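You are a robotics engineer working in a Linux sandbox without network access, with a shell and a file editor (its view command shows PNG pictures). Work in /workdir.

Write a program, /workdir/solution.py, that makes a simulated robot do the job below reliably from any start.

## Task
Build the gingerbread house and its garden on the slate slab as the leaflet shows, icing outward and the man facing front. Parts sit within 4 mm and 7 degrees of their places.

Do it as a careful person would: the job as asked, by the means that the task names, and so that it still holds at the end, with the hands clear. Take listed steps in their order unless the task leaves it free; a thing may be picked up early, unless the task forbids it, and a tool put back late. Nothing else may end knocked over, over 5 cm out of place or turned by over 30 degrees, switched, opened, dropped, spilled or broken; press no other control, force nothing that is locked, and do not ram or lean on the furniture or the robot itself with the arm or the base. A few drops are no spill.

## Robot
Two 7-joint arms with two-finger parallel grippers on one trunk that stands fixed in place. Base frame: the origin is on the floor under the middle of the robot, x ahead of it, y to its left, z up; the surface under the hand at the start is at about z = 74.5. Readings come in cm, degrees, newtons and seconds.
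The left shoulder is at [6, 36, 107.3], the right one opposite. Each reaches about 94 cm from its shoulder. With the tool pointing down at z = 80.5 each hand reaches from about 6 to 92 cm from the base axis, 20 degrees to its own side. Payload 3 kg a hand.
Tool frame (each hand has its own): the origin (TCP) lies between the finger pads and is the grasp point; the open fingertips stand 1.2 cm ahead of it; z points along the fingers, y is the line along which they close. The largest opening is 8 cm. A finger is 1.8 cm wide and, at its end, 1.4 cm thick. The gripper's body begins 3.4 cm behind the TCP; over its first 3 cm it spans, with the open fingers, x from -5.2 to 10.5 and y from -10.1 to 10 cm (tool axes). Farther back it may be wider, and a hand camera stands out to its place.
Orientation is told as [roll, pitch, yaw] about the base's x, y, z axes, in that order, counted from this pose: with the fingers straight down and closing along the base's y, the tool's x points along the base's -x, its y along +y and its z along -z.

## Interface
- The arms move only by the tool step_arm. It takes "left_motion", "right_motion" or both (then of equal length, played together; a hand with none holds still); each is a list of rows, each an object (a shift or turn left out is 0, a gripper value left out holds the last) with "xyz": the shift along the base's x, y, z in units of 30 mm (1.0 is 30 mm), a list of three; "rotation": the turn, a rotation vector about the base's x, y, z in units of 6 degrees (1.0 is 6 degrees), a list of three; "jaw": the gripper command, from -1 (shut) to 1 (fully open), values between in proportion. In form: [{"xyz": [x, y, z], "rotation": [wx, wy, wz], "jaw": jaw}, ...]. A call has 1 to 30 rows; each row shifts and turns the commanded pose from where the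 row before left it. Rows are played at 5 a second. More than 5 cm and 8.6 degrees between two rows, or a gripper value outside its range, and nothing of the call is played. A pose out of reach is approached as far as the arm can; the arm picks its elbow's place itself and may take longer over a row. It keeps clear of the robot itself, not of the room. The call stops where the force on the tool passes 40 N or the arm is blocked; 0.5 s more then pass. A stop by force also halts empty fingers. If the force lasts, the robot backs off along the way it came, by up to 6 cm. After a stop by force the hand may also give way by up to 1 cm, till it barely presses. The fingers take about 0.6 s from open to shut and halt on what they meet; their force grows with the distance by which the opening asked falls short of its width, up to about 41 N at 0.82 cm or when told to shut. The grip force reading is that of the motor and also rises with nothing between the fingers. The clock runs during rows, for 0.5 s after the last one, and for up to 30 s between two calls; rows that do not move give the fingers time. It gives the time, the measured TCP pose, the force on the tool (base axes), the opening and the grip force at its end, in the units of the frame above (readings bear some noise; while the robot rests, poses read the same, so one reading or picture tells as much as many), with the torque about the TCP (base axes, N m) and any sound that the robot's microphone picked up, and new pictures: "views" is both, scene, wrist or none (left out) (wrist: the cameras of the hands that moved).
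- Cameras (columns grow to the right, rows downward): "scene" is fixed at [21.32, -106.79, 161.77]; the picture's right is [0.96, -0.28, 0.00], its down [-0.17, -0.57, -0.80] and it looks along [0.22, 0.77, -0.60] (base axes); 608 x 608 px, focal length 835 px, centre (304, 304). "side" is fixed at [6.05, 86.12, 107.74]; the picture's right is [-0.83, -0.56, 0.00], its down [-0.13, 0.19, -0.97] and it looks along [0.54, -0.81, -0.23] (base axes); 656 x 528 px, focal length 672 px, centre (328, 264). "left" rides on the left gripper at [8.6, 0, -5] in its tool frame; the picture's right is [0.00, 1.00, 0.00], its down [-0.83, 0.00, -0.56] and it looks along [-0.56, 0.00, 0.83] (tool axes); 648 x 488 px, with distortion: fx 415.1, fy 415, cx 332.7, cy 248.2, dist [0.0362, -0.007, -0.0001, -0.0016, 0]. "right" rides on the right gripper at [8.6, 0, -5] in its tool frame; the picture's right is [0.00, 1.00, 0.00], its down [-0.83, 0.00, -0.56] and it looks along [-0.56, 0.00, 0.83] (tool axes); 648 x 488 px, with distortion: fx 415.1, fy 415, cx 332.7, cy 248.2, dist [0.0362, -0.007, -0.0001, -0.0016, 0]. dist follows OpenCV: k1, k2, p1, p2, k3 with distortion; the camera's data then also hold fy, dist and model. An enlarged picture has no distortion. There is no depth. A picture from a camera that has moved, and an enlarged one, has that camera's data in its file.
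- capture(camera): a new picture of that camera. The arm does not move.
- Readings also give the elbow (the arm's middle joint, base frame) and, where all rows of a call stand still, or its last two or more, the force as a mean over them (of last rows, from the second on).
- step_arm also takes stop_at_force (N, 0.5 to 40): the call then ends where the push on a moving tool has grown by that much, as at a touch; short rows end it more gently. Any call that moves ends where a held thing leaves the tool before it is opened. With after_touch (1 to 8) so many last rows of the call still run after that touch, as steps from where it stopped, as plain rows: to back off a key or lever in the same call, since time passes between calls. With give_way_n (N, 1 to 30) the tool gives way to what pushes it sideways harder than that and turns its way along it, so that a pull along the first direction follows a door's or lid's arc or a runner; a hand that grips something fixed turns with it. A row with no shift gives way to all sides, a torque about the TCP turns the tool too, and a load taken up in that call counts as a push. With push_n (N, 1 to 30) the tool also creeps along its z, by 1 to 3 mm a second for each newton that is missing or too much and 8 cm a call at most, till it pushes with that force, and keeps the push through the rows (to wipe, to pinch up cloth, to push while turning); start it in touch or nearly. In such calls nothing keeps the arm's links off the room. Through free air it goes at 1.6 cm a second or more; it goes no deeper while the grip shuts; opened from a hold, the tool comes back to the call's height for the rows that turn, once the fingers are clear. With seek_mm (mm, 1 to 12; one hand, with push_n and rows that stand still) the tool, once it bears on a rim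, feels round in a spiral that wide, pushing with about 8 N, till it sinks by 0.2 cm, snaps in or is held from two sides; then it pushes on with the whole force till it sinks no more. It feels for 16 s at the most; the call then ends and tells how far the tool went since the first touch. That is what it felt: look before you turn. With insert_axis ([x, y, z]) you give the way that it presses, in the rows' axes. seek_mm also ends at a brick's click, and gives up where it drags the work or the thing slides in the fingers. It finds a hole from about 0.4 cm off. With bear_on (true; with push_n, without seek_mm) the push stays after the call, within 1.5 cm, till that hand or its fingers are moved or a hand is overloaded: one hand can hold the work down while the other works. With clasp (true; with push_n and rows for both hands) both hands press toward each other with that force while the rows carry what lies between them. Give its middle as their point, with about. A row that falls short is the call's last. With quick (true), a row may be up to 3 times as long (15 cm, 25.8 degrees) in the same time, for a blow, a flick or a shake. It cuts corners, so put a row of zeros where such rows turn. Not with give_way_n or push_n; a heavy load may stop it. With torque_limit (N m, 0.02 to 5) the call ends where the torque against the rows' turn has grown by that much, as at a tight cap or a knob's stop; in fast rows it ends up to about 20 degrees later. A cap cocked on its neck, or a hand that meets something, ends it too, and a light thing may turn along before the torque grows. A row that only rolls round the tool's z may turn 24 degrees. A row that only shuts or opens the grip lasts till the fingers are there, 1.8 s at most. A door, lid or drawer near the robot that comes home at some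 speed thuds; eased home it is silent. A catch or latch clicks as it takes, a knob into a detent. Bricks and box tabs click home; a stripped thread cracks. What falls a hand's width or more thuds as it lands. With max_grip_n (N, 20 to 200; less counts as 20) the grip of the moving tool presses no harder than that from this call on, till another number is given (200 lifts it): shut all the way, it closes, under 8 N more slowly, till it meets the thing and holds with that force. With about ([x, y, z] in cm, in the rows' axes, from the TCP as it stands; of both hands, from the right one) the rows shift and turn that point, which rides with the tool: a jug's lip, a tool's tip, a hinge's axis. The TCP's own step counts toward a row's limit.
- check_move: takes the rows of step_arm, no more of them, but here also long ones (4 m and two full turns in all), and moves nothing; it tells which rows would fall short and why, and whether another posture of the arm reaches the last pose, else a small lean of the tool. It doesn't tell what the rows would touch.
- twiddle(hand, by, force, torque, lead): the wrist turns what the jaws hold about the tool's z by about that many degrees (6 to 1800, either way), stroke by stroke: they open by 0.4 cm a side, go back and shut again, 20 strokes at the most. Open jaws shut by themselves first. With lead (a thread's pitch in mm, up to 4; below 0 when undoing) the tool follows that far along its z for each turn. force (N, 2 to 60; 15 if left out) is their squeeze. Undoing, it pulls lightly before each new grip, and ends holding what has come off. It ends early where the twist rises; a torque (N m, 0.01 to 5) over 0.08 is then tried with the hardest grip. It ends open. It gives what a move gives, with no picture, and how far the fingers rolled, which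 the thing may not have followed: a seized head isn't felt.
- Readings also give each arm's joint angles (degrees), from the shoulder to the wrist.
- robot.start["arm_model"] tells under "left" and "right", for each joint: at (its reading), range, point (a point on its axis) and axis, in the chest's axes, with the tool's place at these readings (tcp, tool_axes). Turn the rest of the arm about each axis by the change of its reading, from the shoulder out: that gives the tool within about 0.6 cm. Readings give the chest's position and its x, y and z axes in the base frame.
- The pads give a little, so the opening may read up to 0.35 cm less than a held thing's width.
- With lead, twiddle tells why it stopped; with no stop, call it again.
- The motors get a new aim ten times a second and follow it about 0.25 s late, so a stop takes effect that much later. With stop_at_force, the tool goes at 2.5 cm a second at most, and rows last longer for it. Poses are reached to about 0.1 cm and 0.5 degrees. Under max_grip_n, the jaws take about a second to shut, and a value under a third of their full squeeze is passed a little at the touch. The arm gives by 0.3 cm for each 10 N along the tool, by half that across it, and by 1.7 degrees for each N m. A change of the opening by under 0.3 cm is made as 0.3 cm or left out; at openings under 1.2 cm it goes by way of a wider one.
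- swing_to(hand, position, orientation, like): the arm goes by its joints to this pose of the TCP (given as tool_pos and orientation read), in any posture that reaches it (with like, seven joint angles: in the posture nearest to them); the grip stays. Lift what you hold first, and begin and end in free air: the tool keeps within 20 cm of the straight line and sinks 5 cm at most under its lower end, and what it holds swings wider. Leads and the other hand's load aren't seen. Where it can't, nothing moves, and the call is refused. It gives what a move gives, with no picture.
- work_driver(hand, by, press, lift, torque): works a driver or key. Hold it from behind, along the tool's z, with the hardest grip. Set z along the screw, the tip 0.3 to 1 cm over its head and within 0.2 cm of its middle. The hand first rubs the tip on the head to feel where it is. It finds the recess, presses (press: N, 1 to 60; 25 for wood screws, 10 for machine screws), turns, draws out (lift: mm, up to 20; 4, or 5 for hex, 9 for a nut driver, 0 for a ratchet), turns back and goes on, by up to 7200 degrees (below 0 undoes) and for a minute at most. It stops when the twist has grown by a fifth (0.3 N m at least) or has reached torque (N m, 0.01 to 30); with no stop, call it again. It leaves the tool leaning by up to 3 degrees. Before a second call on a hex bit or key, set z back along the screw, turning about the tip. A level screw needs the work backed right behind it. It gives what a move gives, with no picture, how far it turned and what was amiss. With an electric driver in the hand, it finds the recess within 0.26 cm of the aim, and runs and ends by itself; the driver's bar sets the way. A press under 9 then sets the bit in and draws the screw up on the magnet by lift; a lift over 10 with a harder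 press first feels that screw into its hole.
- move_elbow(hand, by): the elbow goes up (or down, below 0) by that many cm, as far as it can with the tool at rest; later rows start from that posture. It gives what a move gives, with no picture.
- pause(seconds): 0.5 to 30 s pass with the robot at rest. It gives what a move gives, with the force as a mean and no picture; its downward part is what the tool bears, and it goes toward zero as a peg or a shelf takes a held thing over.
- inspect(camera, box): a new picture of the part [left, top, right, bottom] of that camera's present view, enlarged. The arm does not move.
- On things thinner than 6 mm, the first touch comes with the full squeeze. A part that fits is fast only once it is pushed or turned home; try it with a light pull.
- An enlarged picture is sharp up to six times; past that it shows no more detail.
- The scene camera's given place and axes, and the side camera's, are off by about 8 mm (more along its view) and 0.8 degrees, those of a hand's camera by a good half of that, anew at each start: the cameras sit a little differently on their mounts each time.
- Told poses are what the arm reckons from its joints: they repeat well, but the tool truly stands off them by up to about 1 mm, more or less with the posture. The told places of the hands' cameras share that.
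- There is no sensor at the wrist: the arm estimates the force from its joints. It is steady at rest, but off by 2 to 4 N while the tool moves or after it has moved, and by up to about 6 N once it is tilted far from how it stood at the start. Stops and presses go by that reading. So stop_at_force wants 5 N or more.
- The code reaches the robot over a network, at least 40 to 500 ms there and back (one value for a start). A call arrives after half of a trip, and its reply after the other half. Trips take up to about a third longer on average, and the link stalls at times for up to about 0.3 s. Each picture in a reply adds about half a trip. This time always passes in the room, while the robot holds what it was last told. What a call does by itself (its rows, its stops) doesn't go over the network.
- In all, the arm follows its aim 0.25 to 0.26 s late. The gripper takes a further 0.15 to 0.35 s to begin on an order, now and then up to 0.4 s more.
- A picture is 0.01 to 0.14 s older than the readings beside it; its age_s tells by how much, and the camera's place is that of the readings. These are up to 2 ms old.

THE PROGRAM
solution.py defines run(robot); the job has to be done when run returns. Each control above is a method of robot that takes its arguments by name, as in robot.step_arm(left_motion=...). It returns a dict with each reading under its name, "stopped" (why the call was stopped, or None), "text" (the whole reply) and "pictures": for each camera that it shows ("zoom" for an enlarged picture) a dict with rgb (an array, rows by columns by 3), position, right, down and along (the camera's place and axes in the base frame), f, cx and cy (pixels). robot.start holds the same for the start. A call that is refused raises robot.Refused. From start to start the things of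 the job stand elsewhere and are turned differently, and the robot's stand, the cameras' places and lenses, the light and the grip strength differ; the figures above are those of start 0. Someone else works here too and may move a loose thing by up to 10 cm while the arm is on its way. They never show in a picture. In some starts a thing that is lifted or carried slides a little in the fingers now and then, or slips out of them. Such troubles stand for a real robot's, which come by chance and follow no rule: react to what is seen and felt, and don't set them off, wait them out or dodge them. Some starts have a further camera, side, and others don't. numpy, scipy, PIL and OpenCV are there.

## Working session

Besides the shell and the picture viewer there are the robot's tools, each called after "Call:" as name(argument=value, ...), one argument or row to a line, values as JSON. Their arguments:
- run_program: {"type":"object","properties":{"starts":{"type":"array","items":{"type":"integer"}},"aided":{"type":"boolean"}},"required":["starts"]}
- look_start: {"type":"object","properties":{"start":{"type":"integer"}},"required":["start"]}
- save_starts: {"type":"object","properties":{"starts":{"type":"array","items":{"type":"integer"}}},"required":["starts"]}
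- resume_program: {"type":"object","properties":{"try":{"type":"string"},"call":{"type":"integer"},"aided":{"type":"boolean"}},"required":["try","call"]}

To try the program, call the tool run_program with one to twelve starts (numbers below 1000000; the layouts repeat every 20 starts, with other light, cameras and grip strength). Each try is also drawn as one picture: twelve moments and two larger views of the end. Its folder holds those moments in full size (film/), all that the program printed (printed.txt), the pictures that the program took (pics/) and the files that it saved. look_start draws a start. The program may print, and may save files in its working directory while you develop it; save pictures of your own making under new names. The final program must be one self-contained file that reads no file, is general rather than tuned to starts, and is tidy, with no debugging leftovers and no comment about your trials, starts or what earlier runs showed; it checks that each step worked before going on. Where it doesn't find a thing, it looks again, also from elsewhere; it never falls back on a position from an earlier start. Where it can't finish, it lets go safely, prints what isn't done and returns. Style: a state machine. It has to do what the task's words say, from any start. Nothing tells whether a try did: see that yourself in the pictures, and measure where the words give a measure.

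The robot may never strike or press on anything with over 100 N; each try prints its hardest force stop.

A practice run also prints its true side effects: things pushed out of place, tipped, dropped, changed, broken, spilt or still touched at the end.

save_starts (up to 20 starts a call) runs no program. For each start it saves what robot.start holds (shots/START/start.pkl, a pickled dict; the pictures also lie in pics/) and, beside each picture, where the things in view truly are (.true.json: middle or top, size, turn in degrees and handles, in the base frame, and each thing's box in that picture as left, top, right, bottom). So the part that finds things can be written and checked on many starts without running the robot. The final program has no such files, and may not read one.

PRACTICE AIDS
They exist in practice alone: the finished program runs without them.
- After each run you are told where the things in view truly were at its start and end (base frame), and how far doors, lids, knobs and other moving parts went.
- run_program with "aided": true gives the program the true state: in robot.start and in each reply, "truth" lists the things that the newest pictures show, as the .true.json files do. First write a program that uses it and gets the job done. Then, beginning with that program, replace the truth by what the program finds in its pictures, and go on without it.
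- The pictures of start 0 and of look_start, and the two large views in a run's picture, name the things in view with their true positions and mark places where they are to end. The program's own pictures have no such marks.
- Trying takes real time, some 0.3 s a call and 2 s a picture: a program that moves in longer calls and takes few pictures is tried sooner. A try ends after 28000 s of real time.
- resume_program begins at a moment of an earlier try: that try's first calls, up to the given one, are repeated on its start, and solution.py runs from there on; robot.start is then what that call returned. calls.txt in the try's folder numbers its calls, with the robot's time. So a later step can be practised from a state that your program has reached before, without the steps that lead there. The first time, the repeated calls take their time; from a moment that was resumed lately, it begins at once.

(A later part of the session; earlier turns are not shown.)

```bash
cd /workdir; cat src/h_job.py
```

```text
# ---------------------------------------------------------------- the job

class Builder(Workshop):
    """The state machine. Each state is a method that returns the next state."""

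    HOVER = 1.8
    SLACK = 0.2
    STATES_PER_STEP = 90
    SCAN_SPOTS = ((-32, 0, 0), (32, 0, 0), (0, 0, 0), (-20, 18, 0), (20, 18, 0), (-50, 8, 0), (50, 8, 0))

    def __init__(self, robot):
        super().__init__(robot)
        self.step = self.part = self.plan = None
        self.in_the_way = False
        self.tried_grips = []
        self.setbacks = 0
        self.spots = cycle(self.SCAN_SPOTS)

    def run(self):
        state, effort = self.find_slab, Counter()
        while state:
            effort[self.step] += 1
            try:
                state = self.give_up() if effort[self.step] > self.STATES_PER_STEP else state()
            except (Trouble, self.robot.Refused) as trouble:
                print(f"Trouble: {trouble}")
                self.setbacks += 1
                if isinstance(trouble, Slipped):
                    self.parts.remove(trouble.part)
                state = self.recover

    # ---- helpers of the states

    def planner(self):
        return Planner(self.arms, self.part, self.target(self.step), self.step.engagement + self.HOVER,
                       self.things(but=self.part), self.tried_grips)

    def held_grip(self):
        return Grip(self.part.kind, inverse(self.holder.in_hand), self.holder.opening)

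    def hover(self, height):
        """The tool's pose that has the part so high above its goal."""
        return moved(self.plan.goal, height * UP) @ inverse(self.holder.in_hand)

    def height_to_go(self):
        return self.part.middle[2] - self.part.at(self.plan.goal).middle[2]

    def will_settle(self):
        """Whether the held part is right over its place, and so low that it is guided there once it is let go."""
        height = self.height_to_go()
        return (height < min(self.step.engagement - 0.2, 0.8)
                and is_at(self.part, moved(self.plan.goal, height * UP), 0.4, 4.0))

    def examine(self, views, spread):
        """Corrects the part's pose by close pictures. A gable that proves to be the other one swaps names with it."""
        part, others = self.part, self.things(but=self.part)
        sighting = refine_widely(part, views, others, spread)
        twin = part.kind in TWINS and refine(Thing(TWINS[part.kind], sighting.thing.pose), views, others, spread)
        if twin and twin.outweighs(sighting):
            sighting = twin
            for thing in self.parts:
                thing.kind = TWINS.get(thing.kind, thing.kind)
        if sighting.confirmed:
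            part.pose = sighting.thing.pose
        return sighting

    def glance(self, arm):
        """Corrects the part's pose by the picture of the hand that is about to take it."""
        sighting = refine(self.part, [self.photo(arm)], self.things(), (0.25, 0.25, 0.12, 0.7, 0.7, 1.5))
        if sighting.refuted or sighting.seen > 150 and not sighting.confirmed:
            raise Trouble(f"the {self.part.kind} is no longer where it was")
        if sighting.confirmed:
            self.part.pose = sighting.thing.pose

    def approach(self, opening):
        """Brings the plan's hand to just short of the part, and looks at it from there."""
        arm, tool = self.plan.arm, self.part.pose @ self.plan.grip.pose
        arm.set_jaws(opening)
        self.go(arm, tool @ shift(z=-(STAND_OFF if self.holder else APPROACH)))
        arm.retreat = arm.aim
        if not arm.move(tool @ shift(z=-APPROACH), stop_at_force=9):
            raise Trouble(f"the {arm.side} hand was stopped short of the {self.part.kind}")
        self.glance(arm)

    def measure_held(self):
        """Finds how the part sits in the fingers, and gives the sighting of it."""
        arm = self.holder
        sighting = refine_held(self.part, self.both_views(arm, self.part), self.things(), arm.pose)
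        if sighting.confirmed:
            arm.hold(self.part, sighting.thing.pose)
        return sighting

    def watch_held(self, descent=0.0):
        """Brings the free hand's camera to where it sees the held part; False where it does from nowhere."""
        return any(self.measure_held().confirmed for _ in self.vantages(self.part, descent))

    # ---- states: getting to know the table

    def find_slab(self):
        for y, arm in product((0, 25, -25), self.arms):
            self.park(self.other(arm))
            if self.travel(arm, looking((50, y, TABLE_HEIGHT), 48, -20 * arm.chain.outward, 68)):
                for slab in identify(["slab"], laid_out, [self.photo(arm)], []):
                    self.slab = slab.at(level_slab(slab.pose))
                    self.fixtures = [Thing("leaflet zone", shift(*self.slab.pose[:3, 3]))]
                    return self.calibrate
        print("The slab is not to be seen.")
        return self.finish

    def calibrate(self):
        views, directions = [], ((38, -100, 50), (21, -120, 75), (21, -30, 55), (21, 60, 80), (40, 30, 60))
        for arm in self.arms:
            for distance, azimuth, elevation in directions:
                if self.travel(arm, looking(self.slab.middle, distance, azimuth * arm.chain.outward, elevation)):
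                    views.append((arm, self.photo(arm)))
            self.park(arm)
        calibrate_cameras(self.arms, self.slab, views)
        return self.find_leaflet

    def find_leaflet(self):
        for azimuth, arm in product((25, 10), self.arms):
            if self.travel(arm, looking(self.slab.middle + (32, 0, 10), 54, -azimuth * arm.chain.outward, 36)):
                found = leaflet_in(self.photo(arm), [self.slab])
                if found:
                    self.fixtures = [found]
                    break
        return self.survey

    def survey(self):
        views = []
        for arm, side in zip(self.arms, SIDES.values()):
            board, count = apply(self.slab.pose, (32 * side, 1, 2)), len(views)
            for azimuth, elevation in ((0, 48), (45, 58), (0, 58), (-30, 60), (0, 70)):
                if len(views) < count + 2 and self.travel(arm, looking(board, 42, azimuth * side, elevation)):
                    views.append(self.photo(arm))
        self.parts = sorted(identify(self.missing(), laid_out, views, self.things()), key=lambda part: part.middle[0])
        self.find_boards(views)
        return self.scan if self.missing() else self.choose

    def scan(self):
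        """Looks all over the table for the parts that are missing, going on from where it last looked."""
        for _ in self.SCAN_SPOTS:
            if self.missing():
                self.take_stock(self.look_around(apply(self.slab.pose, next(self.spots))))
        if self.step and not any(part.kind == self.step.kind for part in self.loose()) and not self.placed(self.step):
            print(f"The {self.step.name} is not to be seen.")
            return self.finish
        return self.choose

    def search(self):
        """Looks round the place where something has happened."""
        self.take_stock(self.look_around((self.part or self.slab).middle))
        return self.choose

    # ---- states: taking a part

    def choose(self):
        """Selects the next step and its part, or else a part that lies on that one or in its place."""
        if self.holder:
            return self.carry if self.setbacks < 3 else self.put_down
        self.step = next((step for step in self.steps if not self.placed(step)), None)
        if not self.step:
            return self.review
        loose = self.loose()
        wanted = next((part for part in loose if part.kind == self.step.kind), None)
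        if not wanted:
            return self.scan
        place = wanted.at(self.target(self.step))
        hindering = [part for part in self.parts if part is not wanted
                     and (rests_on(part, wanted) or part in loose and depths(place, part).max() > 0.1)]
        self.in_the_way = bool(hindering)
        self.part = max(hindering, key=lambda part: part.middle[2], default=wanted)
        return self.locate

    def locate(self):
        """Measures the part closely."""
        part, kind, sightings = self.part, self.part.kind, []
        lean = 1.5 if part.kind in PLATES and part.pose[2, 2] > 0.999 else 3.0
        for arm in self.vantages(part):
            view, _ = self.close_up(arm, part)
            sightings.append(self.examine([view], (0.35, 0.35, lean / 12, lean, lean, 3)))
            if sightings[-1].confirmed:
                break
        if all(sighting.refuted for sighting in sightings):
            self.dismiss(part)
            raise Trouble(f"the {part.kind} is not seen where it was")
        return self.choose if self.placed(self.step) or part.kind != kind else self.decide

    def decide(self):
        """Plans how to take the part; where there is no way, or it has failed again and again, how to drag it."""
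        planner = self.planner()
        self.plan = not self.in_the_way and (planner.transfer() or planner.relay()) or planner.fetch()
        if not self.plan or self.setbacks > 3:
            drag = dragging(self.part, self.arms, self.slab, self.things(but=self.part))
            if drag:
                self.plan = drag
                return self.drag
        if not self.plan:
            self.dismiss(self.part)
            raise Trouble(f"no grip fits the {self.part.kind}")
        return self.reach

    def drag(self):
        arm, part = self.plan.arm, self.part
        change = self.plan.goal @ inverse(part.pose)
        self.approach(0)
        if not arm.move(part.pose @ self.plan.grip.pose @ shift(z=-0.6), 0.5, stop_at_force=9):
            raise Trouble(f"the fingers met something at the {part.kind}")
        arm.drag(change)
        self.parts.remove(part)
        self.setbacks = 0
        return self.search

    def reach(self):
        self.tried_grips.append(self.plan.grip)
        self.approach(opening_for(self.plan.grip.width, GRASP_PLAY))
        return self.grasp

    def grasp(self):
        arm, grip, part = self.plan.arm, self.plan.grip, self.part
        tool = part.pose @ grip.pose
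        if arm.move(tool @ shift(z=0.5 - APPROACH)):
            arm.move(tool, 0.5, stop_at_force=9)
        if gap(arm.pose, tool)[0] > 0.35:
            raise Trouble(f"the fingers met something at the {part.kind}")
        self.glance(arm)
        if gap(part.pose @ grip.pose, tool)[0] > 0.5:
            raise Trouble(f"the {part.kind} has shifted")
        arm.set_jaws(0)
        if not max(grip.width - 0.6, EMPTY) < arm.opening < grip.width + 0.4:
            arm.set_jaws(opening_for(grip.width, GRASP_PLAY))
            raise Trouble(f"the fingers did not close on the {part.kind}")
        return self.take_over if self.holder else self.lift

    def lift(self):
        arm, part = self.plan.arm, self.part
        arm.hold(part, arm.pose @ inverse(self.plan.grip.pose))
        if not arm.move(moved(arm.aim, 2.5 * way_out(part, self.things(but=part))), 0.5, stop_at_force=15):
            arm.let_go(APPROACH)
            raise Trouble(f"the {part.kind} does not come free")
        self.setbacks = 0
        return self.carry

    # ---- states: passing a part to the other hand

    def present(self):
        giver = self.holder
        plan = self.planner().handover(giver, self.held_grip())
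        if not plan:
            return self.put_down
        self.go(giver, plan.goal @ inverse(giver.in_hand))
        if not self.watch_held():
            return self.put_down
        self.plan = self.planner().handover(giver, self.held_grip(), self.part.pose)
        return self.reach if self.plan else self.present

    def take_over(self):
        giver, taker = self.holder, self.plan.arm
        giver.let_go(STAND_OFF)
        taker.hold(self.part, taker.pose @ inverse(self.plan.grip.pose))
        if not giver.withdraw():
            raise Trouble(f"the {giver.side} hand does not come free")
        self.park(giver)
        return self.carry

    # ---- states: setting a part in

    def carry(self):
        if self.in_the_way:
            return self.put_down
        self.plan = self.planner().setting(self.holder, self.held_grip(), self.SLACK)
        if not self.plan:
            return self.present
        height = self.step.engagement + self.HOVER
        self.go(self.holder, self.hover(height))
        return self.align if self.watch_held(height) else self.put_down

    def align(self):
        """Brings the part right above its place, by how it has been seen to sit in the fingers."""
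        arm, height = self.holder, self.step.engagement + self.HOVER
        distance, angle = gap(arm.pose, self.hover(height))
        settled = distance < 0.35 and angle < 2.5
        if not settled:
            self.plan = self.planner().setting(arm, self.held_grip(), self.SLACK)
            if not self.plan or gap(arm.pose, self.hover(height))[1] > 20:
                return self.carry
        if not arm.move(self.hover(height), 0.5, stop_at_force=10):
            raise Trouble(f"the {self.part.kind} met something above its place")
        if settled:
            return self.insert
        return self.align if self.measure_held().confirmed else self.carry

    def insert(self):
        arm, drop = self.holder, self.plan.drop
        arm.retreat = arm.aim
        for force in (7, 12):
            now = self.height_to_go()
            stages = [(now + 0.1, 0.25), (self.step.engagement - 0.6, 0.25), (drop + 0.5, 0.4), (drop, 0.12)]
            for height, pace in stages:
                if drop <= height <= now + 0.1:
                    now = height - 0.1
                    if not arm.move(self.hover(height), pace, stop_at_force=force):
                        break
            if not self.measure_held().refuted and self.will_settle():
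                return self.release
        raise Trouble(f"the {self.part.kind} does not go in")

    def release(self):
        arm = self.holder
        arm.let_go(APPROACH)
        self.part.pose = self.plan.goal
        if not arm.withdraw():
            raise Trouble(f"the {arm.side} hand does not come free")
        return self.check

    def check(self):
        sighting = self.examine(self.both_views(self.plan.arm, self.part), (0.25, 0.25, 0.25, 2.5, 2.5, 2.5))
        if not (sighting.confirmed and self.placed(self.step)):
            raise Trouble(f"the {self.step.name} is not seen in its place")
        print(f"The {self.step.name} is in its place.")
        for lessons in [self.tried_grips, self.dismissed] + [arm.dead_ends for arm in self.arms]:
            lessons.clear()
        return self.choose

    def review(self):
        """Looks at the finished work from all sides."""
        self.part = None
        self.take_stock(self.look_around(self.slab.middle))
        return self.finish if all(map(self.placed, self.steps)) else self.choose

    # ---- states: after trouble, and at the end

    def recover(self):
        reply = self.robot.pause(seconds=3)
        for arm in self.arms:
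            arm.read(reply)
        for arm in self.arms:
            arm.withdraw()
        return self.search if self.parts else self.find_slab

    def put_down(self):
        """Lays the held part on a free spot of the table, or where it is if none can be reached."""
        arm = self.holder
        for tool in islice(free_spots(arm, self.slab, self.things(but=arm.held)), 6):
            if self.travel(arm, tool):
                break
        arm.set_down()
        return self.search

    def give_up(self):
        with suppress(Trouble):
            for arm in self.arms:
                arm.withdraw()
            if self.holder:
                self.put_down()
        return self.finish()

    def finish(self):
        for arm in self.arms:
            with suppress(Trouble):
                if arm.held:
                    arm.set_down()
            with suppress(Trouble):
                self.park(arm)
        left = [step.name for step in self.steps if not (self.slab and self.placed(step))]
        print(f"Not done: {', '.join(left)}." if left else "The house and its garden are built.")


def run(robot):
    Builder(robot).run()
```

```bash
cd /workdir; cat dev/plain.py /tmp/t1.py /tmp/t2.py dev/lost.py dev/trace.py dev/pics.py /tmp/m.py
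```

```text
# Rebuilds views and knowledge of an untraced run from its pictures
from tools import *
import os
num=lambda f:int(os.path.basename(f).split('_')[0])
class Plain:
    def __init__(s,name):
        s.name=name; s.dir=f'/workdir/runs/{name}'
        s.files={num(f):f for f in glob.glob(s.dir+'/pics/*.png') if num(f)>0}; s.order=sorted(s.files)
        s.arms=[FakeArm(np.eye(4),3.0) for k in SIDES]
        for a,k in zip(s.arms,SIDES): a.side=k; a.cast=np.array([.08,.07])
        cache=f'/tmp/plain_{name}.pkl'
        if not os.path.exists(cache):
            first=s.order[0]
            slab=identify(['slab'],laid_out,[s.view(first,8)],[])[0]; s.slab=slab.at(level_slab(slab.pose))
            def aim(n):
                v=s.view(n,8); return v.eye+v.pose[:3,2]*(TABLE_HEIGHT+1-v.eye[2])/v.pose[2,2]
            cal=[]
            for n in s.order[1:]:
                if np.linalg.norm((aim(n)-s.slab.middle)[:2])>3: break
                cal.append(n)
            calibrate_cameras(s.arms,s.slab,[(s.arm(n),s.view(n,8)) for n in cal])
            rest=[n for n in s.order if n>cal[-1]]
            zoom=next(i for i,n in enumerate(rest) if 'zoom' in s.files[n])
            lv=[n for n in rest[:zoom-1] if s.view(n).pose[2,2]>-0.62]; sv=[n for n in rest[:zoom-1] if n not in lv][:4]
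            fixtures=[next(filter(None,(leaflet_in(s.view(n,8),[s.slab]) for n in lv)),Thing('leaflet zone',shift(*s.slab.pose[:3,3])))]
            V=[s.view(n,8) for n in sv]
            parts=sorted(identify([x.kind for x in leaflet_steps()],laid_out,V,[s.slab]+fixtures),key=lambda p:p.middle[0])
            fixtures+=list(filter(None,(board_under(b,parts,V) for b in BOARDS)))
            pickle.dump(dict(arms=[(a.mount,a.cast) for a in s.arms],slab=s.slab.pose,fixtures=[(t.kind,t.pose) for t in fixtures],parts=[(t.kind,t.pose) for t in parts],survey=sv),open(cache,'wb'))
        D=pickle.load(open(cache,'rb'))
        for a,(m,c) in zip(s.arms,D['arms']): a.mount,a.cast=m,c
        s.slab=Thing('slab',D['slab']); s.fixtures=[Thing(*x) for x in D['fixtures']]; s.parts=[Thing(*x) for x in D['parts']]; s.survey=D['survey']
    def arm(s,n):
        f=s.files[n]
        if 'zoom' in f: f=s.files[s.order[s.order.index(n)-1]]
        return s.arms['right' in os.path.basename(f)]
    def view(s,n,opening=3.0):
        f=s.files[n]; d=json.load(open(f[:-4]+'.json')); d['rgb']=cv2.imread(f)[...,::-1]; a=s.arm(n)
        a.pose=frame(d['right'],d['down'],d['along'],d['position'])@inverse(CAMERA_PLACE)
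        v=View(d,a.camera_pose(d),[(x,a.pose) for x in finger_solids(opening)],a.cast); v.index=n; return v
    def known(s,done,lost=()):
        """Things after so many steps, without the lost kinds."""
        parts=list(s.parts); placed=[]
        for st in leaflet_steps()[:done]:
            p=next(p for p in parts if p.kind==st.kind); parts.remove(p); placed.append(Thing(st.kind,s.slab.pose@st.place))
        return [s.slab]+s.fixtures+[p for p in placed+parts if p.kind not in lost]
    def anchored(s,ns,known,opening=3.0):
        V=[s.view(n,opening) for n in ns]
        for v in V:
            S=refine(s.slab,[v],known,(0.12,0.12,0.12,0.1,0.1,0.15))
            if S.confirmed: v.pose=s.slab.pose@inverse(S.thing.pose)@v.pose
        return V
from plain import *
R=Plain('038_start513'); print(R.slab.middle,[(p.kind,p.middle.round(1)) for p in R.parts+R.fixtures])
K=R.known(6,['stick']); V=R.anchored([363,365,368,371],K,0.0)
E=Evidence('stick',V,K)
for name,g in (('laid',laid_out),('tumbled',tumbled)):
    for pose,spread in g(E):
        t=Thing('stick',pose); S=refine(t,V,K,spread); b=blockers_for(S.thing,K)
        print(name,t.middle.round(1),pose[:3,1].round(2),'score %.1f'%E.scores(pose[:3,:3],t.middle[None])[0],'->',S.thing.middle.round(1),'merit %.2f seen %.0f col %.2f stripes %.2f'%(S.merit,S.seen,colour_agreement(S.thing,V,b),striped_share(S.thing,V,b)))
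sheet([np.uint8(255*np.dstack([v.colours['white']]*3)) for v in V]+[np.uint8(255*np.dstack([m['white']+0.4]*3).clip(0,1)) for m in E.maps],'/tmp/s.png',4,list('12345678'),0.6)
from plain import *
R=Plain('038_start511')
for ns in ([685,688,691,694],[754,757,760,764],[778,781,784,788],[913,916,919,922]):
    K=R.known(12,['fence']); V=R.anchored(ns,K,0.0)
    print(ns)
    for p in K:
        if p.kind in ('stick','roof'):
            S=refine_widely(p,V,K,(0.3,0.3,0.2,2,2,2)); b=blockers_for(p,K)
            print('  ',p.kind,(S.thing.middle-p.middle).round(1),'agree %.2f seen %.0f col %.2f'%(S.agreement,S.seen,colour_agreement(S.thing,V,b)), p.kind=='stick' and 'stripes %.2f'%striped_share(S.thing,V,b))
ims=[]
for ns in ([685,688,691,694],[754,757,760,764]):
    K=R.known(12,['fence']); V=R.anchored(ns,K,0.0); ims+=[overlay(v,[p for p in K if p.kind=='stick']) for v in V]
sheet(ims,'/tmp/s.png',3,list('12345678'),0.75)


# ======== dev only: lays the stick far from its rest, forgets it, and sees whether it is found and taken again
_laid = []
_survey0 = Builder.survey
def survey(self):
    following = _survey0(self)
    self.steps.sort(key=lambda s: s.kind != 'stick')
    return following
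Builder.survey = survey
def carry(self):
    arm, part = self.holder, self.part
    if _laid:
        print('TAKEN AGAIN', part.middle, 'laid at', _laid[0]); arm.set_down()
        return None
    origin, spot = part.pose.copy(), apply(self.slab.pose, _SPOT)
    for yaw in (40, 0, 80, -40, -80):
        if self.travel(arm, shift(spot[0], spot[1], TABLE_HEIGHT + 5) @ turn('z', yaw) @ shift(*-part.middle) @ arm.pose): break
    arm.set_down(); _laid.append(part.middle.copy()); print('laid at', part.middle)
    self.parts.remove(part); part.pose = origin
    return self.search
Builder.carry = carry


# ======== dev only
import pickle, time, sys, traceback, builtins
np.set_printoptions(precision=2, suppress=True, linewidth=200)
_T = open('trace.txt', 'w'); _LOG = dict(views=[], fits=[]); _B = []; _t0 = time.time()
def untwist(pose):
    return np.r_[pose[:3, 3], Rotation.from_matrix(pose[:3, :3]).as_rotvec(degrees=True)]
def T(*a): builtins.print(*a, file=_T, flush=True)
def print(*a):
    T('>>', *a)
    if 'Trouble' in str(a[0]): a = (f'[{_B[-1]}]',) + a
    if 'is in its place' not in str(a[0]): builtins.print(*a)
_photo = Workshop.photo
def photo(self, arm, box=None):
    v = _photo(self, arm, box); v.index = len(_LOG['views'])
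    _LOG['views'].append(dict(side=arm.side, box=box, pose=v.pose, focal=v.focal, centre=v.centre, dist=v.distortion, cast=v.cast,
        poses={a.side: a.pose for a in self.arms}, openings={a.side: a.opening for a in self.arms}, joints={a.side: a.joints for a in self.arms}, state=_B[-1] if _B else '',
        mounts={a.side: a.mount for a in self.arms}, call=self.robot.n))
    return v
Workshop.photo = photo
def _note(thing, S, views, others, extra, **k):
    T(f'   fit#{len(_LOG["fits"])} {thing.kind} v{[v.index for v in views]} agree {S.agreement:.2f} seen {S.seen:.0f}', *extra)
    _LOG['fits'].append(dict(kind=thing.kind, pose=thing.pose, result=S.thing.pose, merit=S.merit, views=[(v.index, v.pose) for v in views], others=[(t.kind, t.pose) for t in others if t is not thing], **k))
_refine = refine
def refine(thing, views, others, spread):
    S = _refine(thing, views, others, spread)
    if sys._getframe(1).f_code.co_name not in ('identify', '<genexpr>', 'variant'):
        _note(thing, S, views, others, [np.r_[S.thing.middle - thing.middle, difference(thing.pose, S.thing.pose)[3:]]], spread=spread)
    return S
_widely = refine_widely
def refine_widely(thing, views, others, spread):
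    S = _widely(thing, views, others, spread)
    _note(thing, S, views, others, [np.r_[S.thing.middle - thing.middle, difference(thing.pose, S.thing.pose)[3:]]], spread=spread)
    return S
_held = refine_held
def refine_held(part, views, others, hand):
    S = _held(part, views, others, hand)
    _note(part, S, views, others, ['tool', untwist(inverse(hand) @ S.thing.pose @ inverse(part.pose) @ hand)], hand=hand)
    return S
_identify = identify
def identify(kinds, guesses, views, known, *a):
    t = time.time(); F = _identify(kinds, guesses, views, known, *a)
    if kinds:
        T(f'   identify#{len(_LOG["fits"])} v{[v.index for v in views]} {len(F)}/{len(kinds)} {time.time()-t:.0f}s', '; '.join(f'{x.kind} {x.middle.round(1)} up {x.pose[2, :3].round(2)}' for x in F) if len(kinds) < 9 else '')
        _LOG['fits'].append(dict(kinds=list(kinds), views=[(v.index, v.pose) for v in views], others=[(t.kind, t.pose) for t in known], found=[(t.kind, t.pose) for t in F]))
    return F
def _tl(P): return round(np.degrees(np.arccos(np.clip(-P[2, 2], -1, 1))))
def _wrapplan(name):
    f = getattr(Planner, name)
    def g(self, *a):
        t = time.time(); P = f(self, *a)
        if sys._getframe(1).f_code.co_name in ('decide', 'present', 'carry', 'align'):
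            if P: T('  ', name, P.arm.side, P.grip.pose[:3, 3], 'w', P.grip.width, 'tilt', _tl(self.part.pose @ P.grip.pose), P.goal is not None and _tl(P.goal @ P.grip.pose), 'drop', P.drop, 'cost', round(float(P.cost), 1), f'{time.time()-t:.0f}s')
            else: T('  ', name, 'NO PLAN', f'{time.time()-t:.0f}s')
            _LOG.setdefault('plans', []).append(dict(name=name, part=(self.part.kind, self.part.pose), goal=self.goals[0], rise=self.rise, others=[(t.kind, t.pose) for t in self.others], ok=bool(P), grip=P.grip and (P.grip.pose, P.grip.width), view=len(_LOG['views'])))
        return P
    setattr(Planner, name, g)
for _n in ('transfer', 'fetch', 'relay', 'handover', 'setting'): _wrapplan(_n)
_dragging = dragging
def dragging(part, *a):
    t = time.time(); P = _dragging(part, *a)
    T('   dragging', P and (P.arm.side, 'tilt', _tl(part.pose @ P.grip.pose), part.at(P.goal).middle - part.middle, difference(part.pose, P.goal)[5]), f'{time.time()-t:.0f}s')
    return P
_finish = Arm.finish
def finish(self, reply, aim):
    _LOG['clock'] = reply['clock']
    extra = [l for l in reply['text'].split('\n') if 'heard' in l.lower()]
    if reply['stopped'] or extra: T('   STOP', self.side, (reply['stopped'] or '')[:90], extra, reply[self.side + '_ft_force'], 'left to go', aim[:3, 3] - reply[self.side + '_tool_pos'], 'w', reply[self.side + '_grip_width'])
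    try: return _finish(self, reply, aim)
    finally:
        d = gap(self.pose, aim)
        if not reply['stopped'] and (d[0] > .25 or d[1] > 1.2): T('   SHORT', self.side, np.round(d, 2), self.joints, reply['text'][:150].replace('\n', ' ') if 'short' in reply['text'] else '')
        if np.abs(reply[self.side + '_ft_force']).max() > 6.5 and not reply['stopped']: T('   force', self.side, reply[self.side + '_ft_force'])
Arm.finish = finish
_jaws = Arm.set_jaws
def set_jaws(self, opening):
    _jaws(self, opening)
    if opening == 0: T('   closed', self.opening)
Arm.set_jaws = set_jaws
class _Robot:
    def __init__(s, r): s.r = r; s.n = 0; s.start = r.start; s.Refused = r.Refused
    def __getattr__(s, k):
        def call(**a):
            s.n += 1
            try:
                r = getattr(s.r, k)(**a)
                if r.get('truth') and r.get('pictures'): _LOG.setdefault('truth', {})[len(_LOG['views'])] = r['truth']
                return r
            except s.r.Refused as e:
                T('   REFUSED', k, str(e)[:200]); raise
        return call
def _wrap(name):
    f = getattr(Builder, name)
    def g(self):
        _B.append(name); T(f'{name} [{self.step.name if self.step else ""}] call {self.robot.n} t {_LOG.get("clock")} real {time.time()-_t0:.0f}')
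        _LOG.setdefault('states', []).append(dict(name=name, call=self.robot.n, slab=self.slab and self.slab.pose, parts=[(t.kind, t.pose) for t in self.parts], fixtures=[(t.kind, t.pose) for t in self.fixtures],
            step=self.step and self.steps.index(self.step), part=self.parts.index(self.part) if self.part in self.parts else None, view=len(_LOG["views"]),
            arms=[dict(mount=a.mount, cast=a.cast, aim=a.aim, pose=a.pose, joints=a.joints, opening=a.opening, held=a.held and self.parts.index(a.held), in_hand=a.in_hand) for a in self.arms]))
        if name == 'choose': pickle.dump(_LOG, open('log.pkl', 'wb'))
        return f(self)
    g.__name__ = name; setattr(Builder, name, g)
_names = list(Builder.__dict__)
for _n in _names[_names.index('find_slab'):]:
    if not _n.startswith('_'): _wrap(_n)
def _prepare(b): pass
def run(robot):
    b = Builder(_Robot(robot))
    try: _prepare(b); b.run()
    except Exception: T(traceback.format_exc()); raise
    finally:
        T('mounts', [untwist(a.mount) for a in b.arms], 'casts', [a.cast for a in b.arms], 'slab', b.slab and untwist(b.slab.pose))
        pickle.dump(_LOG, open('log.pkl', 'wb'))
import json,glob,os,cv2,numpy as np,sys
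run,want=sys.argv[1],[int(a) for a in sys.argv[2:]]
num=lambda f:int(os.path.basename(f).split('_')[0])
fs=[f for f in sorted(glob.glob(f'runs/{run}/pics/*.png'), key=num) if num(f) in want]
ims=[]
for f in fs:
    d=json.load(open(f[:-4]+'.json')); print(os.path.basename(f), [round(v,1) for v in d['position']], [round(v,2) for v in d['along']])
    im=cv2.resize(cv2.imread(f),(486,366)); cv2.putText(im,os.path.basename(f),(5,20),0,0.7,(0,255,255),2); ims.append(im)
while len(ims)%3: ims.append(np.zeros_like(ims[0]))
cv2.imwrite('/tmp/s.png',np.vstack([np.hstack(ims[i:i+3]) for i in range(0,len(ims),3)]))
import numpy as np
# slab; wall, door, short, tall, roof, wall, plain, short, tall, roof, man, fence, stick
D={400:"49.8 4.0 -84;51.8 8.6 78.9 -174;47.8 3.7 81.5 -84;54.9 -6.8 78.9 96;54.9 -6.8 79.9 -174;52.8 0.7 85.6 -84;52.7 -0.3 78.9 6;56.8 4.6 81.5 96;52.6 15.6 78.9 96;52.6 15.6 79.9 -174;51.9 7.7 85.6 96;42.0 11.7 79.2 -84;43.7 -5.1 77.6 96;52.3 4.2 87.7 96",
401:"56.6 -12.1 -99;59.8 -8.0 78.9 171;54.7 -11.7 81.5 -99;58.8 -23.8 78.9 -99;58.9 -23.8 79.9 -9;58.6 -15.9 85.6 81;58.3 -16.9 78.9 -9;63.5 -13.1 81.5 81;62.3 -1.6 78.9 -99;62.3 -1.5 79.9 -9;59.8 -8.9 85.6 81;51.1 -2.6 79.2 -99;48.3 -19.3 77.6 81;59.2 -12.4 87.7 -99",
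402:"52.1 -7.5 -95;54.8 -3.2 78.9 175;50.1 -7.3 81.5 -94;55.1 -19.1 78.9 -95;55.1 -19.1 79.9 175;54.3 -11.2 85.6 -95;54.2 -12.2 78.9 -5;59.0 -8.0 81.5 86;56.9 3.4 78.9 86;56.9 3.3 79.9 176;54.8 -4.1 85.6 -95;45.8 1.4 79.2 -95;44.4 -15.4 77.6 85;54.6 -7.7 87.7 -95",
405:"46.1 -5.7 -88;48.4 -1.0 78.9 -178;44.1 -5.7 81.5 -88;50.6 -16.8 78.9 -88;50.6 -16.7 79.9 -178;48.5 -1.9 85.6 92;48.7 -10.0 78.9 2;53.1 -5.3 81.5 92;49.7 5.7 78.9 -88;49.6 5.7 79.9 -178;48.7 -9.0 85.6 -88;38.8 2.5 79.2 -87;39.4 -14.4 77.6 92;48.5 -5.5 87.7 92",
407:"38.5 -4.8 -89;40.9 -0.2 78.9 -179;36.4 -4.7 81.5 -90;42.6 -16.0 78.9 -90;42.5 -15.9 79.9 -179;41.0 -1.1 85.6 -90;41.0 -9.2 78.9 1;45.5 -4.6 81.5 91;42.4 6.5 78.9 90;42.4 6.5 79.9 0;41.0 -8.2 85.6 90;31.4 3.6 79.2 -89;31.6 -13.3 77.6 90;41.0 -4.7 87.7 -90",
410:"50.4 -1.8 -99;53.6 2.3 78.9 171;48.5 -1.4 81.5 -99;52.5 -13.6 78.9 -99;52.5 -13.6 79.9 171;52.4 -5.6 85.6 81;52.2 -6.6 78.9 -9;57.3 -2.8 81.5 81;56.2 8.6 78.9 81;56.1 8.6 79.9 171;53.5 1.4 85.6 81;44.8 7.7 79.2 -99;42.1 -9.0 77.6 81;52.9 -2.1 87.7 -99",
412:"56.8 -7.0 -88;59.2 -2.5 78.9 -177;54.9 -7.1 81.5 -88;61.3 -18.1 78.9 -87;61.3 -18.1 79.9 -177;59.5 -10.4 85.6 -88;59.5 -11.4 78.9 3;63.8 -6.7 81.5 92;60.3 4.4 78.9 -88;60.4 4.3 79.9 3;59.2 -3.3 85.6 92;49.5 1.2 79.2 -88;50.2 -15.8 77.6 92;59.3 -6.9 87.7 -88",
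414:"38.4 -2.9 -87;40.6 1.8 78.9 -177;36.4 -2.9 81.5 -87;42.9 -13.9 78.9 -87;42.9 -14.0 79.9 -177;41.0 -6.2 85.6 -87;41.1 -7.2 78.9 3;45.4 -2.5 81.5 93;41.8 8.6 78.9 93;41.8 8.6 79.9 3;40.6 0.9 85.6 -87;30.9 5.3 79.2 -86;31.8 -11.7 77.6 93;40.8 -2.7 87.7 -87",
415:"53.4 -10.6 -92;55.9 -6.2 78.9 179;51.4 -10.6 81.5 -92;57.0 -22.0 78.9 -92;57.1 -22.0 79.9 -2;55.8 -14.2 85.6 89;55.7 -15.2 78.9 -1;60.3 -10.8 81.5 88;57.6 0.5 78.9 -91;57.7 0.5 79.9 -1;55.9 -7.1 85.6 -91;46.6 -1.9 79.2 -92;46.1 -18.9 77.6 89;55.9 -10.7 87.8 -96",
416:"41.4 -11.6 -85;43.6 -6.9 78.9 -175;39.5 -11.7 81.5 -85;46.3 -22.5 78.9 -85;46.3 -22.5 79.9 -175;43.6 -7.8 85.6 95;44.3 -15.8 78.9 5;48.4 -11.0 81.5 95;44.4 0.0 78.9 -86;44.4 -0.1 79.9 4;44.2 -14.9 85.6 -85;33.7 -3.7 79.2 -85;35.1 -20.6 77.6 95;44.0 -11.4 87.7 95",
417:"46.5 -6.4 -82;48.3 -1.6 78.9 -172;44.4 -6.7 81.5 -82;52.0 -17.0 78.9 -82;52.0 -17.0 79.9 -172;49.5 -9.6 85.6 -82;49.6 -10.5 78.9 8;53.3 -5.4 81.5 98;48.9 5.3 78.9 -82;48.9 5.3 79.9 8;48.4 -2.5 85.6 -82;38.4 1.0 79.2 -82;40.8 -15.8 77.6 98;49.0 -6.0 87.7 98",
418:"54.4 -6.9 -76;55.7 -1.9 78.9 -166;52.5 -7.3 81.5 -76;61.0 -16.8 78.9 -76;61.0 -16.8 79.9 14;55.8 -2.8 85.6 -76;57.9 -10.6 78.9 14;61.1 -5.2 81.5 104;55.4 4.9 78.9 -76;55.4 4.9 79.9 -166;57.7 -9.7 85.6 -76;45.5 -0.4 79.2 -76;49.7 -16.9 77.6 105;56.7 -6.3 87.8 104"}
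kinds=["wall","door gable","short tree","tall tree","roof","wall","plain gable","short tree","tall tree","roof","man","fence","stick"]
ref={"wall":[(-4.5,2.5,78.9,-90,360),(4.5,2.5,78.9,90,360)],"door gable":[(0,-2,81.5,0,360)],"plain gable":[(0,7,81.5,180,360)],
"short tree":[(s*11.3,4,78.9,0,180) for s in(-1,1)],"tall tree":[(s*11.3,4,79.9,90,180) for s in(-1,1)],"roof":[(s*3.55,2.5,85.6,0,180) for s in(-1,1)],
"man":[(-8.5,-7,79.2,0,360)],"fence":[(8.5,-7,77.6,0,180)],"stick":[(0,2.5,87.7,0,180)]}
for n,t in D.items():
    rows=[np.array(r.split(),float) for r in t.split(';')]; sx,sy,a=rows[0]; c,s=np.cos(np.radians(a)),np.sin(np.radians(a)); out=[]
    for k,(x,y,z,w) in zip(kinds,rows[1:]):
        p=np.array([c*(x-sx)+s*(y-sy),-s*(x-sx)+c*(y-sy),z]); r=min(ref[k],key=lambda r:np.linalg.norm(p-r[:3]))
        out.append((np.linalg.norm(p-r[:3])*10,abs((w-a-r[3]+r[4]/2)%r[4]-r[4]/2),k))
    print(n,'worst %.1f mm (%s)'%(max(out)[0],max(out)[2]),' worst %.0f deg (%s)'%max(out,key=lambda o:o[1])[1:])
```

```bash
cd /workdir; cat src/d_fit.py; sed -n 1,80p src/b_shapes.py
```

```text
# ---------------------------------------------------------------- fitting shapes to pictures

@dataclass(eq=False)
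class Thing:
    kind: str
    pose: np.ndarray

    @property
    def shape(self):
        return SHAPES[self.kind]

    @property
    def middle(self):
        return apply(self.pose, self.shape.middle)

    def solids(self):
        return [(solid, self.pose) for solid in self.shape.solids]

    def at(self, pose):
        return Thing(self.kind, pose)


class View:
    """A picture, the camera's pose (x right, y down, z ahead) and the hands that may hide things."""

    def __init__(self, picture, pose, hands, cast):
        self.rgb = picture["rgb"].astype(np.float32)
        self.pose, self.hands, self.cast = pose, hands, cast
        self.focal = np.array([picture["f"], picture.get("fy", picture["f"])])
        self.centre = np.array([picture["cx"], picture["cy"]]) - 0.5
        self.distortion = picture.get("dist", np.zeros(5))
        self.size = np.array(self.rgb.shape[1::-1])
        self.blurs = {}

    @property
    def eye(self):
        return self.pose[:3, 3]

    def project(self, points):
        local = (points - self.eye) @ self.pose[:3, :3]
        x, y = np.moveaxis(local[..., :2] / np.maximum(local[..., 2:], 1e-3), -1, 0)
        k1, k2, p1, p2, _ = self.distortion
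        r2 = np.minimum(x * x + y * y, 2.0)
        radial = 1 + k1 * r2 + k2 * r2 * r2
        x, y = (x * radial + 2 * p1 * x * y + p2 * (r2 + 2 * x * x),
                y * radial + 2 * p2 * x * y + p1 * (r2 + 2 * y * y))
        return np.stack([x, y], -1) * self.focal + self.centre

    def contains(self, pixels, border=3):
        return ((pixels > border) & (pixels < self.size - 1 - border)).all(-1)

    def shows(self, points, blockers, margin=0.15):
        """Which points are in the picture and not behind a hand or one of the blockers."""
        shown = self.contains(self.project(points))
        for solid, pose in self.hands + blockers:
            if shown.any():
                to_own = inverse(pose)
                shown[shown] = ~solid.hides(apply(to_own, points[shown]), apply(to_own, self.eye), margin)
        return shown

    def sample(self, pixels, blur):
        if blur not in self.blurs:
            self.blurs[blur] = cv2.GaussianBlur(self.rgb, (0, 0), blur)
        return cv2.remap(self.blurs[blur], pixels.astype(np.float32), None, cv2.INTER_LINEAR,
                         borderMode=cv2.BORDER_REPLICATE)

    def lookup(self, image, points):
        pixels = np.clip(self.project(points) + 0.5, 0, self.size - 1).astype(int)
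        return image[pixels[..., 1], pixels[..., 0]]

    def cover(self, solids):
        """A mask of the picture where these solids are."""
        mask = np.zeros(self.size[::-1], np.uint8)
        for solid, pose in solids:
            corners = apply(pose, solid.corners)
            if ((corners - self.eye) @ self.pose[:3, 2]).min() > 1:
                low, high = np.split(self.project(corners).round().astype(np.int32), 2)
                sides = np.stack([low, high, np.roll(high, 1, 0), np.roll(low, 1, 0)], 1)
                for polygon in [low, high, *sides]:
                    cv2.fillPoly(mask, [polygon], 1)
        return cv2.dilate(mask, None) > 0

    @cached_property
    def tint(self):
        """For each pixel, the logarithms of red over green and of green over blue."""
        return -np.diff(np.log(cv2.GaussianBlur(self.rgb, (0, 0), 0.6) + 6), axis=2)

    @cached_property
    def scale(self):
        """Pixels for each cm at the table."""
        return self.focal[0] * max(-self.pose[2, 2], 0.5) / (self.eye[2] - TABLE_HEIGHT)

    @cached_property
    def colours(self):
        """How much each pixel looks like each of the kit's colours, from 0 to 1."""
        def ramp(values, none, full):
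            return np.clip((values - none) / (full - none), 0, 1).astype(np.float32)

        red, yellow = np.moveaxis(self.tint - self.cast, 2, 0)
        blue = cv2.GaussianBlur(self.rgb[..., 2], (0, 0), 0.6) + 10
        around = cv2.morphologyEx(blue, cv2.MORPH_OPEN, disc(0.9 * self.scale))
        speck = cv2.morphologyEx(red.astype(np.float32), cv2.MORPH_TOPHAT, disc(0.45 * self.scale))
        overexposed = ramp(self.rgb[..., 0], 235, 250)
        maps = {"brown": ramp(red - yellow / 2, 0.12, 0.18) * ramp(red, 0.26, 0.36),
                "green": ramp(red, 0.05, -0.12) * ramp(yellow, 0.15, 0.3),
                "red": np.maximum(ramp(red - yellow / 2, 0.38, 0.55), ramp(speck, 0.25, 0.45)),
                "yellow": ramp(yellow - red, 0.22, 0.38) * np.maximum(ramp(red, -0.05, 0.05), overexposed),
                "grey": ramp(np.hypot(red, yellow), 0.17, 0.1) * ramp(blue, 40, 60),
                "white": ramp(blue / around, 1.15, 1.45) * ramp(yellow, 0.5, 0.3)}
        maps["paper"] = cv2.morphologyEx(maps["grey"], cv2.MORPH_CLOSE, np.ones((15, 15)))
        maps["bare"] = 1 - cv2.dilate(np.maximum(maps["white"], maps["yellow"]), disc(0.1 * self.scale))
        return maps


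def disc(radius):
    return cv2.getStructuringElement(cv2.MORPH_ELLIPSE, (2 * round(radius) + 1,) * 2)


def visible_edges(shape, pose, view, blockers):
    """Indices of the shape's edge points that the view shows, with a weight and a side for each."""
    eye = apply(inverse(pose), view.eye)
    point, way, a, b = shape.edges.transpose(1, 0, 2)
    sight = unit(eye - point)
    facing_a, facing_b = (sight * a).sum(1), (sight * b).sum(1)
    outline = np.where(shape.painted, facing_a > 0.3, facing_a * facing_b < 0)
    crease = ~shape.painted & (np.minimum(facing_a, facing_b) > 0.15) & ((a * b).sum(1) < 0.6)
    chosen = np.flatnonzero((outline | crease) & (np.abs((sight * way).sum(1)) < 0.93))
    outward = np.where(shape.painted[:, None], b, unit(a + b))
    lifted = point + 0.04 * np.where(shape.painted[:, None], a, outward)
    chosen = chosen[view.contains(view.project(apply(pose, point[chosen])))]
    for solid in shape.solids:
        chosen = chosen[~solid.hides(lifted[chosen], eye, 0.01)]
    chosen = chosen[view.shows(apply(pose, (lifted + 0.3 * sight)[chosen]), blockers)]
    return chosen, outline[chosen], outward[chosen]


@dataclass
class Matches:
    """For each edge point of a shape, the strongest edges of a picture near it."""
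    slopes: np.ndarray
    offsets: np.ndarray
    strengths: np.ndarray
    weights: np.ndarray
    noise: np.ndarray


def match_edges(shape, pose, view, blockers, pivot, spread, slack):
    """Searches across each visible edge, as far as the spread of the pose may have moved it."""
    chosen, outline, outward = visible_edges(shape, pose, view, blockers)
    if len(chosen) < 4:
        return None
    points = apply(pose, shape.edges[chosen, 0])
    ways, outward = shape.edges[chosen, 1] @ pose[:3, :3].T, outward @ pose[:3, :3].T
    across = unit(np.cross(ways, points - view.eye))
    across *= np.sign((across * outward).sum(1) + 1e-9)[:, None]
    pixels = view.project(points)
    along = unit(view.project(points + 0.01 * ways) - pixels)
    normal = along @ np.array([[0, 1], [-1, 0]])
    scale = ((view.project(points + 0.01 * across) - pixels) * normal).sum(1) * 100
    normal, scale = normal * np.sign(scale)[:, None], np.abs(scale)

    own = across @ pivot[:3, :3]
    slopes = np.c_[own, np.radians(np.cross(apply(inverse(pivot), points), own))]
    reach = np.median(scale * (2.5 * np.linalg.norm(slopes * spread, axis=1) + slack)) + 3
    step = 0.7 * 2 ** int(np.clip(np.log2(max(reach / 28, np.median(scale) / 60, 1)) + 0.5, 0, 3))
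    ticks = step * np.arange(-int(reach / step) - 2, int(reach / step) + 3)
    lines = pixels[:, None] + ticks[:, None] * normal[:, None]
    profile = np.mean([view.sample(lines + k * step * along[:, None], step) for k in (-1.7, 0, 1.7)], axis=0)
    change = profile[:, 2:] - profile[:, :-2]
    steepness = np.linalg.norm(change, axis=2)
    before, peak, after = steepness[:, :-2], steepness[:, 1:-1], steepness[:, 2:]
    offsets = ticks[2:-2] + step * (before - after) / np.minimum(2 * (before - 2 * peak + after), -1e-9)
    contrast = peak / (profile[:, 2:-2].mean(2) + 40)
    strengths = ((peak >= before) & (peak > after)) * contrast ** 2 / (contrast ** 2 + 0.07 ** 2)
    unexpected = (change[:, 1:-1].sum(2) > 0) == shape.brighter[chosen, None]
    strengths *= np.where(unexpected & outline[:, None], 0.45, 1.0)
    best = np.argsort(-strengths, axis=1)[:, :2 + int(min(len(ticks) / 10, 5))]
    breadth = shape.girth[chosen] * scale * (np.abs((across * outward).sum(1)) + 0.01)
    return Matches(slopes, np.take_along_axis(offsets, best, 1) / scale[:, None],
                   np.take_along_axis(strengths, best, 1),
                   np.where(outline, 1.0, 0.3) * np.minimum(breadth / 2.5, 1), np.hypot(0.025, 0.8 / scale))


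@dataclass
class Fit:
    change: np.ndarray
    support: float = 0.0
    seen: float = 0.0


def settle(matches, steps, so_far, spread, widths):
    """Draws each of the trial steps to the nearest strong edges; gives the best and its support."""
    for width in widths:
        width = np.hypot(width, matches.noise)
        misses = matches.offsets - (steps @ matches.slopes.T)[..., None]
        likeness = matches.strengths * np.exp(-0.5 * (misses / width[:, None]) ** 2)
        nearest = likeness.argmax(2)[..., None]
        likeness, misses = (np.take_along_axis(a, nearest, 2)[..., 0] for a in (likeness, misses))
        weights = matches.weights * likeness / (likeness + 0.15) / width ** 2 / 3
        normal = np.einsum("mn,ni,nj->mij", weights, matches.slopes, matches.slopes, optimize=True)
        pull = (weights * misses) @ matches.slopes - (steps + so_far) / spread ** 2
        steps = steps + np.linalg.solve(normal + np.diag(spread ** -2.0), pull[..., None])[..., 0]
    score = np.log(likeness + 0.15) @ matches.weights / 3 - 0.5 * (((steps + so_far) / spread) ** 2).sum(1)
    best = score.argmax()
    return steps[best], np.average(likeness[best], weights=matches.weights)


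def fit(shape, pose, views, spread, blockers, pivot):
    """The small change of the pose after which the shape's edges agree best with the pictures.

    The spread tells how far off the pose may be, along and about the axes of the pivot.
    """
    spread = np.array(spread, float)
    trials = np.random.default_rng(0).normal(size=(100, 6)) * spread
    rounds = [(1.0, 0.1, trials, [0.2, 0.2, 0.14, 0.1, 0.07, 0.05, 0.05]),
              (0.2, 0.15, trials[:12] * 0.2, [0.1, 0.07, 0.05, 0.03, 0.02]),
              (0.0, 0.1, trials[:1] * 0, [0.04, 0.02, 0.01, 0, 0, 0.03])]
    so_far, result = np.zeros(6), Fit(np.eye(4))
    for share, slack, steps, widths in rounds:
        found = [match_edges(shape, result.change @ pose, view, blockers, pivot, share * spread, slack)
                 for view in views]
        found = [m for m in found if m]
        if not found:
            return Fit(np.eye(4))
        count = min(m.offsets.shape[1] for m in found)
        thinning = 1 + sum(len(m.noise) for m in found) * len(steps) // 30000
        matches = Matches(*(np.concatenate(parts)[::thinning] for parts in zip(
            *[(m.slopes, m.offsets[:, :count], m.strengths[:, :count], m.weights, m.noise) for m in found])))
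        step, support = settle(matches, np.r_[[np.zeros(6)], steps[1:]], so_far, spread, widths)
        so_far = so_far + step
        result = Fit(pivot @ twist(so_far) @ inverse(pivot), support, matches.weights.sum())
    return result


# ---------------------------------------------------------------- the kit

TABLE_HEIGHT = 74.5
THICKNESS = 0.7
SLAB_THICKNESS = 1.4
BOARD_THICKNESS = 0.8
CLIP_HEIGHT = 0.8
PITCH = 40.0
FACING = turn("x", 90)
FRONT = shift(y=-THICKNESS / 2) @ FACING
BACK = turn("z", 180) @ FRONT
PALE = ("white", "yellow", "paper")


@dataclass
class Mark:
    """A decoration on a face: its edges and points that have its colour."""
    colour: str
    edges: np.ndarray
    spots: np.ndarray
    radius: float


def mark(colour, face, rim, outward, spots, radius, height):
    def lifted(points, z=height):
        return apply(face, np.c_[points, np.full(len(points), z)])

    normal = face[:3, 2]
    outward = np.c_[outward, np.zeros(len(outward))] @ face[:3, :3].T
    edges = [(p, np.cross(normal, o), normal, o) for p, o in zip(lifted(rim), outward)]
    spots = [(p, normal) for p in lifted(spots, max(height, 0.08))]
    return Mark(colour, np.array(edges), np.array(spots), radius)


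def dot(colour, face, x, y, radius, height=0.04):
    outward = np.array(arc(0, 0, 1, 10, 370, int(6 + 14 * radius)))
    spots = arc(x, y, radius * 0.55, 45, 405, 4) if radius > 0.7 else [(x, y)]
    return mark(colour, face, (x, y) + radius * outward, outward, spots, radius, height)


def piping(face, line, width=0.17):
    """A line of white icing."""
    line = np.array(line, float)
    pieces = [(p, unit(b - a)) for a, b in zip(line, line[1:]) for p in spaced(a, b, 0.6)]
    middle, way = np.array(pieces).transpose(1, 0, 2)
    outward = np.r_[way, -way] @ np.array([[0, 1], [-1, 0]])
    rim = np.r_[middle, middle] + outward * width / 2
    return mark("white", face, rim, outward, middle, width / 2, 0.05)


def zigzag(face, half_length, y, swing, period):
    count = round(4 * half_length / period) + 1
    xs = np.linspace(-half_length, half_length, count)
    return piping(face, [(x, y + swing * (-1) ** i) for i, x in enumerate(xs)])


def window(x, z):
    return [dot("yellow", FRONT, x, z, 1.0), piping(FRONT, arc(x, z, 1.09, 0, 359.9, 15))]


class Shape:
    """Solids and marks of one kind of thing, sampled for fitting and for clearance checks."""

    def __init__(self, solids, marks=(), step=0.35):
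        self.solids, self.colour = solids, solids[0].colour
        pieces = [(s.edges(step), s.colour, np.inf) for s in solids] + [(m.edges, m.colour, m.radius) for m in marks]
        self.edges = np.concatenate([edges for edges, _, _ in pieces])
        self.girth = np.concatenate([[radius] * len(edges) for edges, _, radius in pieces])
        self.brighter = np.concatenate([[colour in PALE] * len(edges) for edges, colour, _ in pieces])
        self.painted = np.isfinite(self.girth)
        faces = [s.faces(1.7 * step) for s in solids]
        self.skin = np.concatenate([self.edges[~self.painted, 0]] + [f[:, 0] for f in faces])
        self.box = np.array([self.skin.min(0), self.skin.max(0)])
        self.middle = self.box.mean(0)
        self.radius = np.linalg.norm(self.box[1] - self.middle)
        point, _, a, b = solids[0].edges(1.2).transpose(1, 0, 2)
        halo = point + 0.9 * unit(a + b)
        self.halo = halo[self.distance(halo) > 0.55]
```

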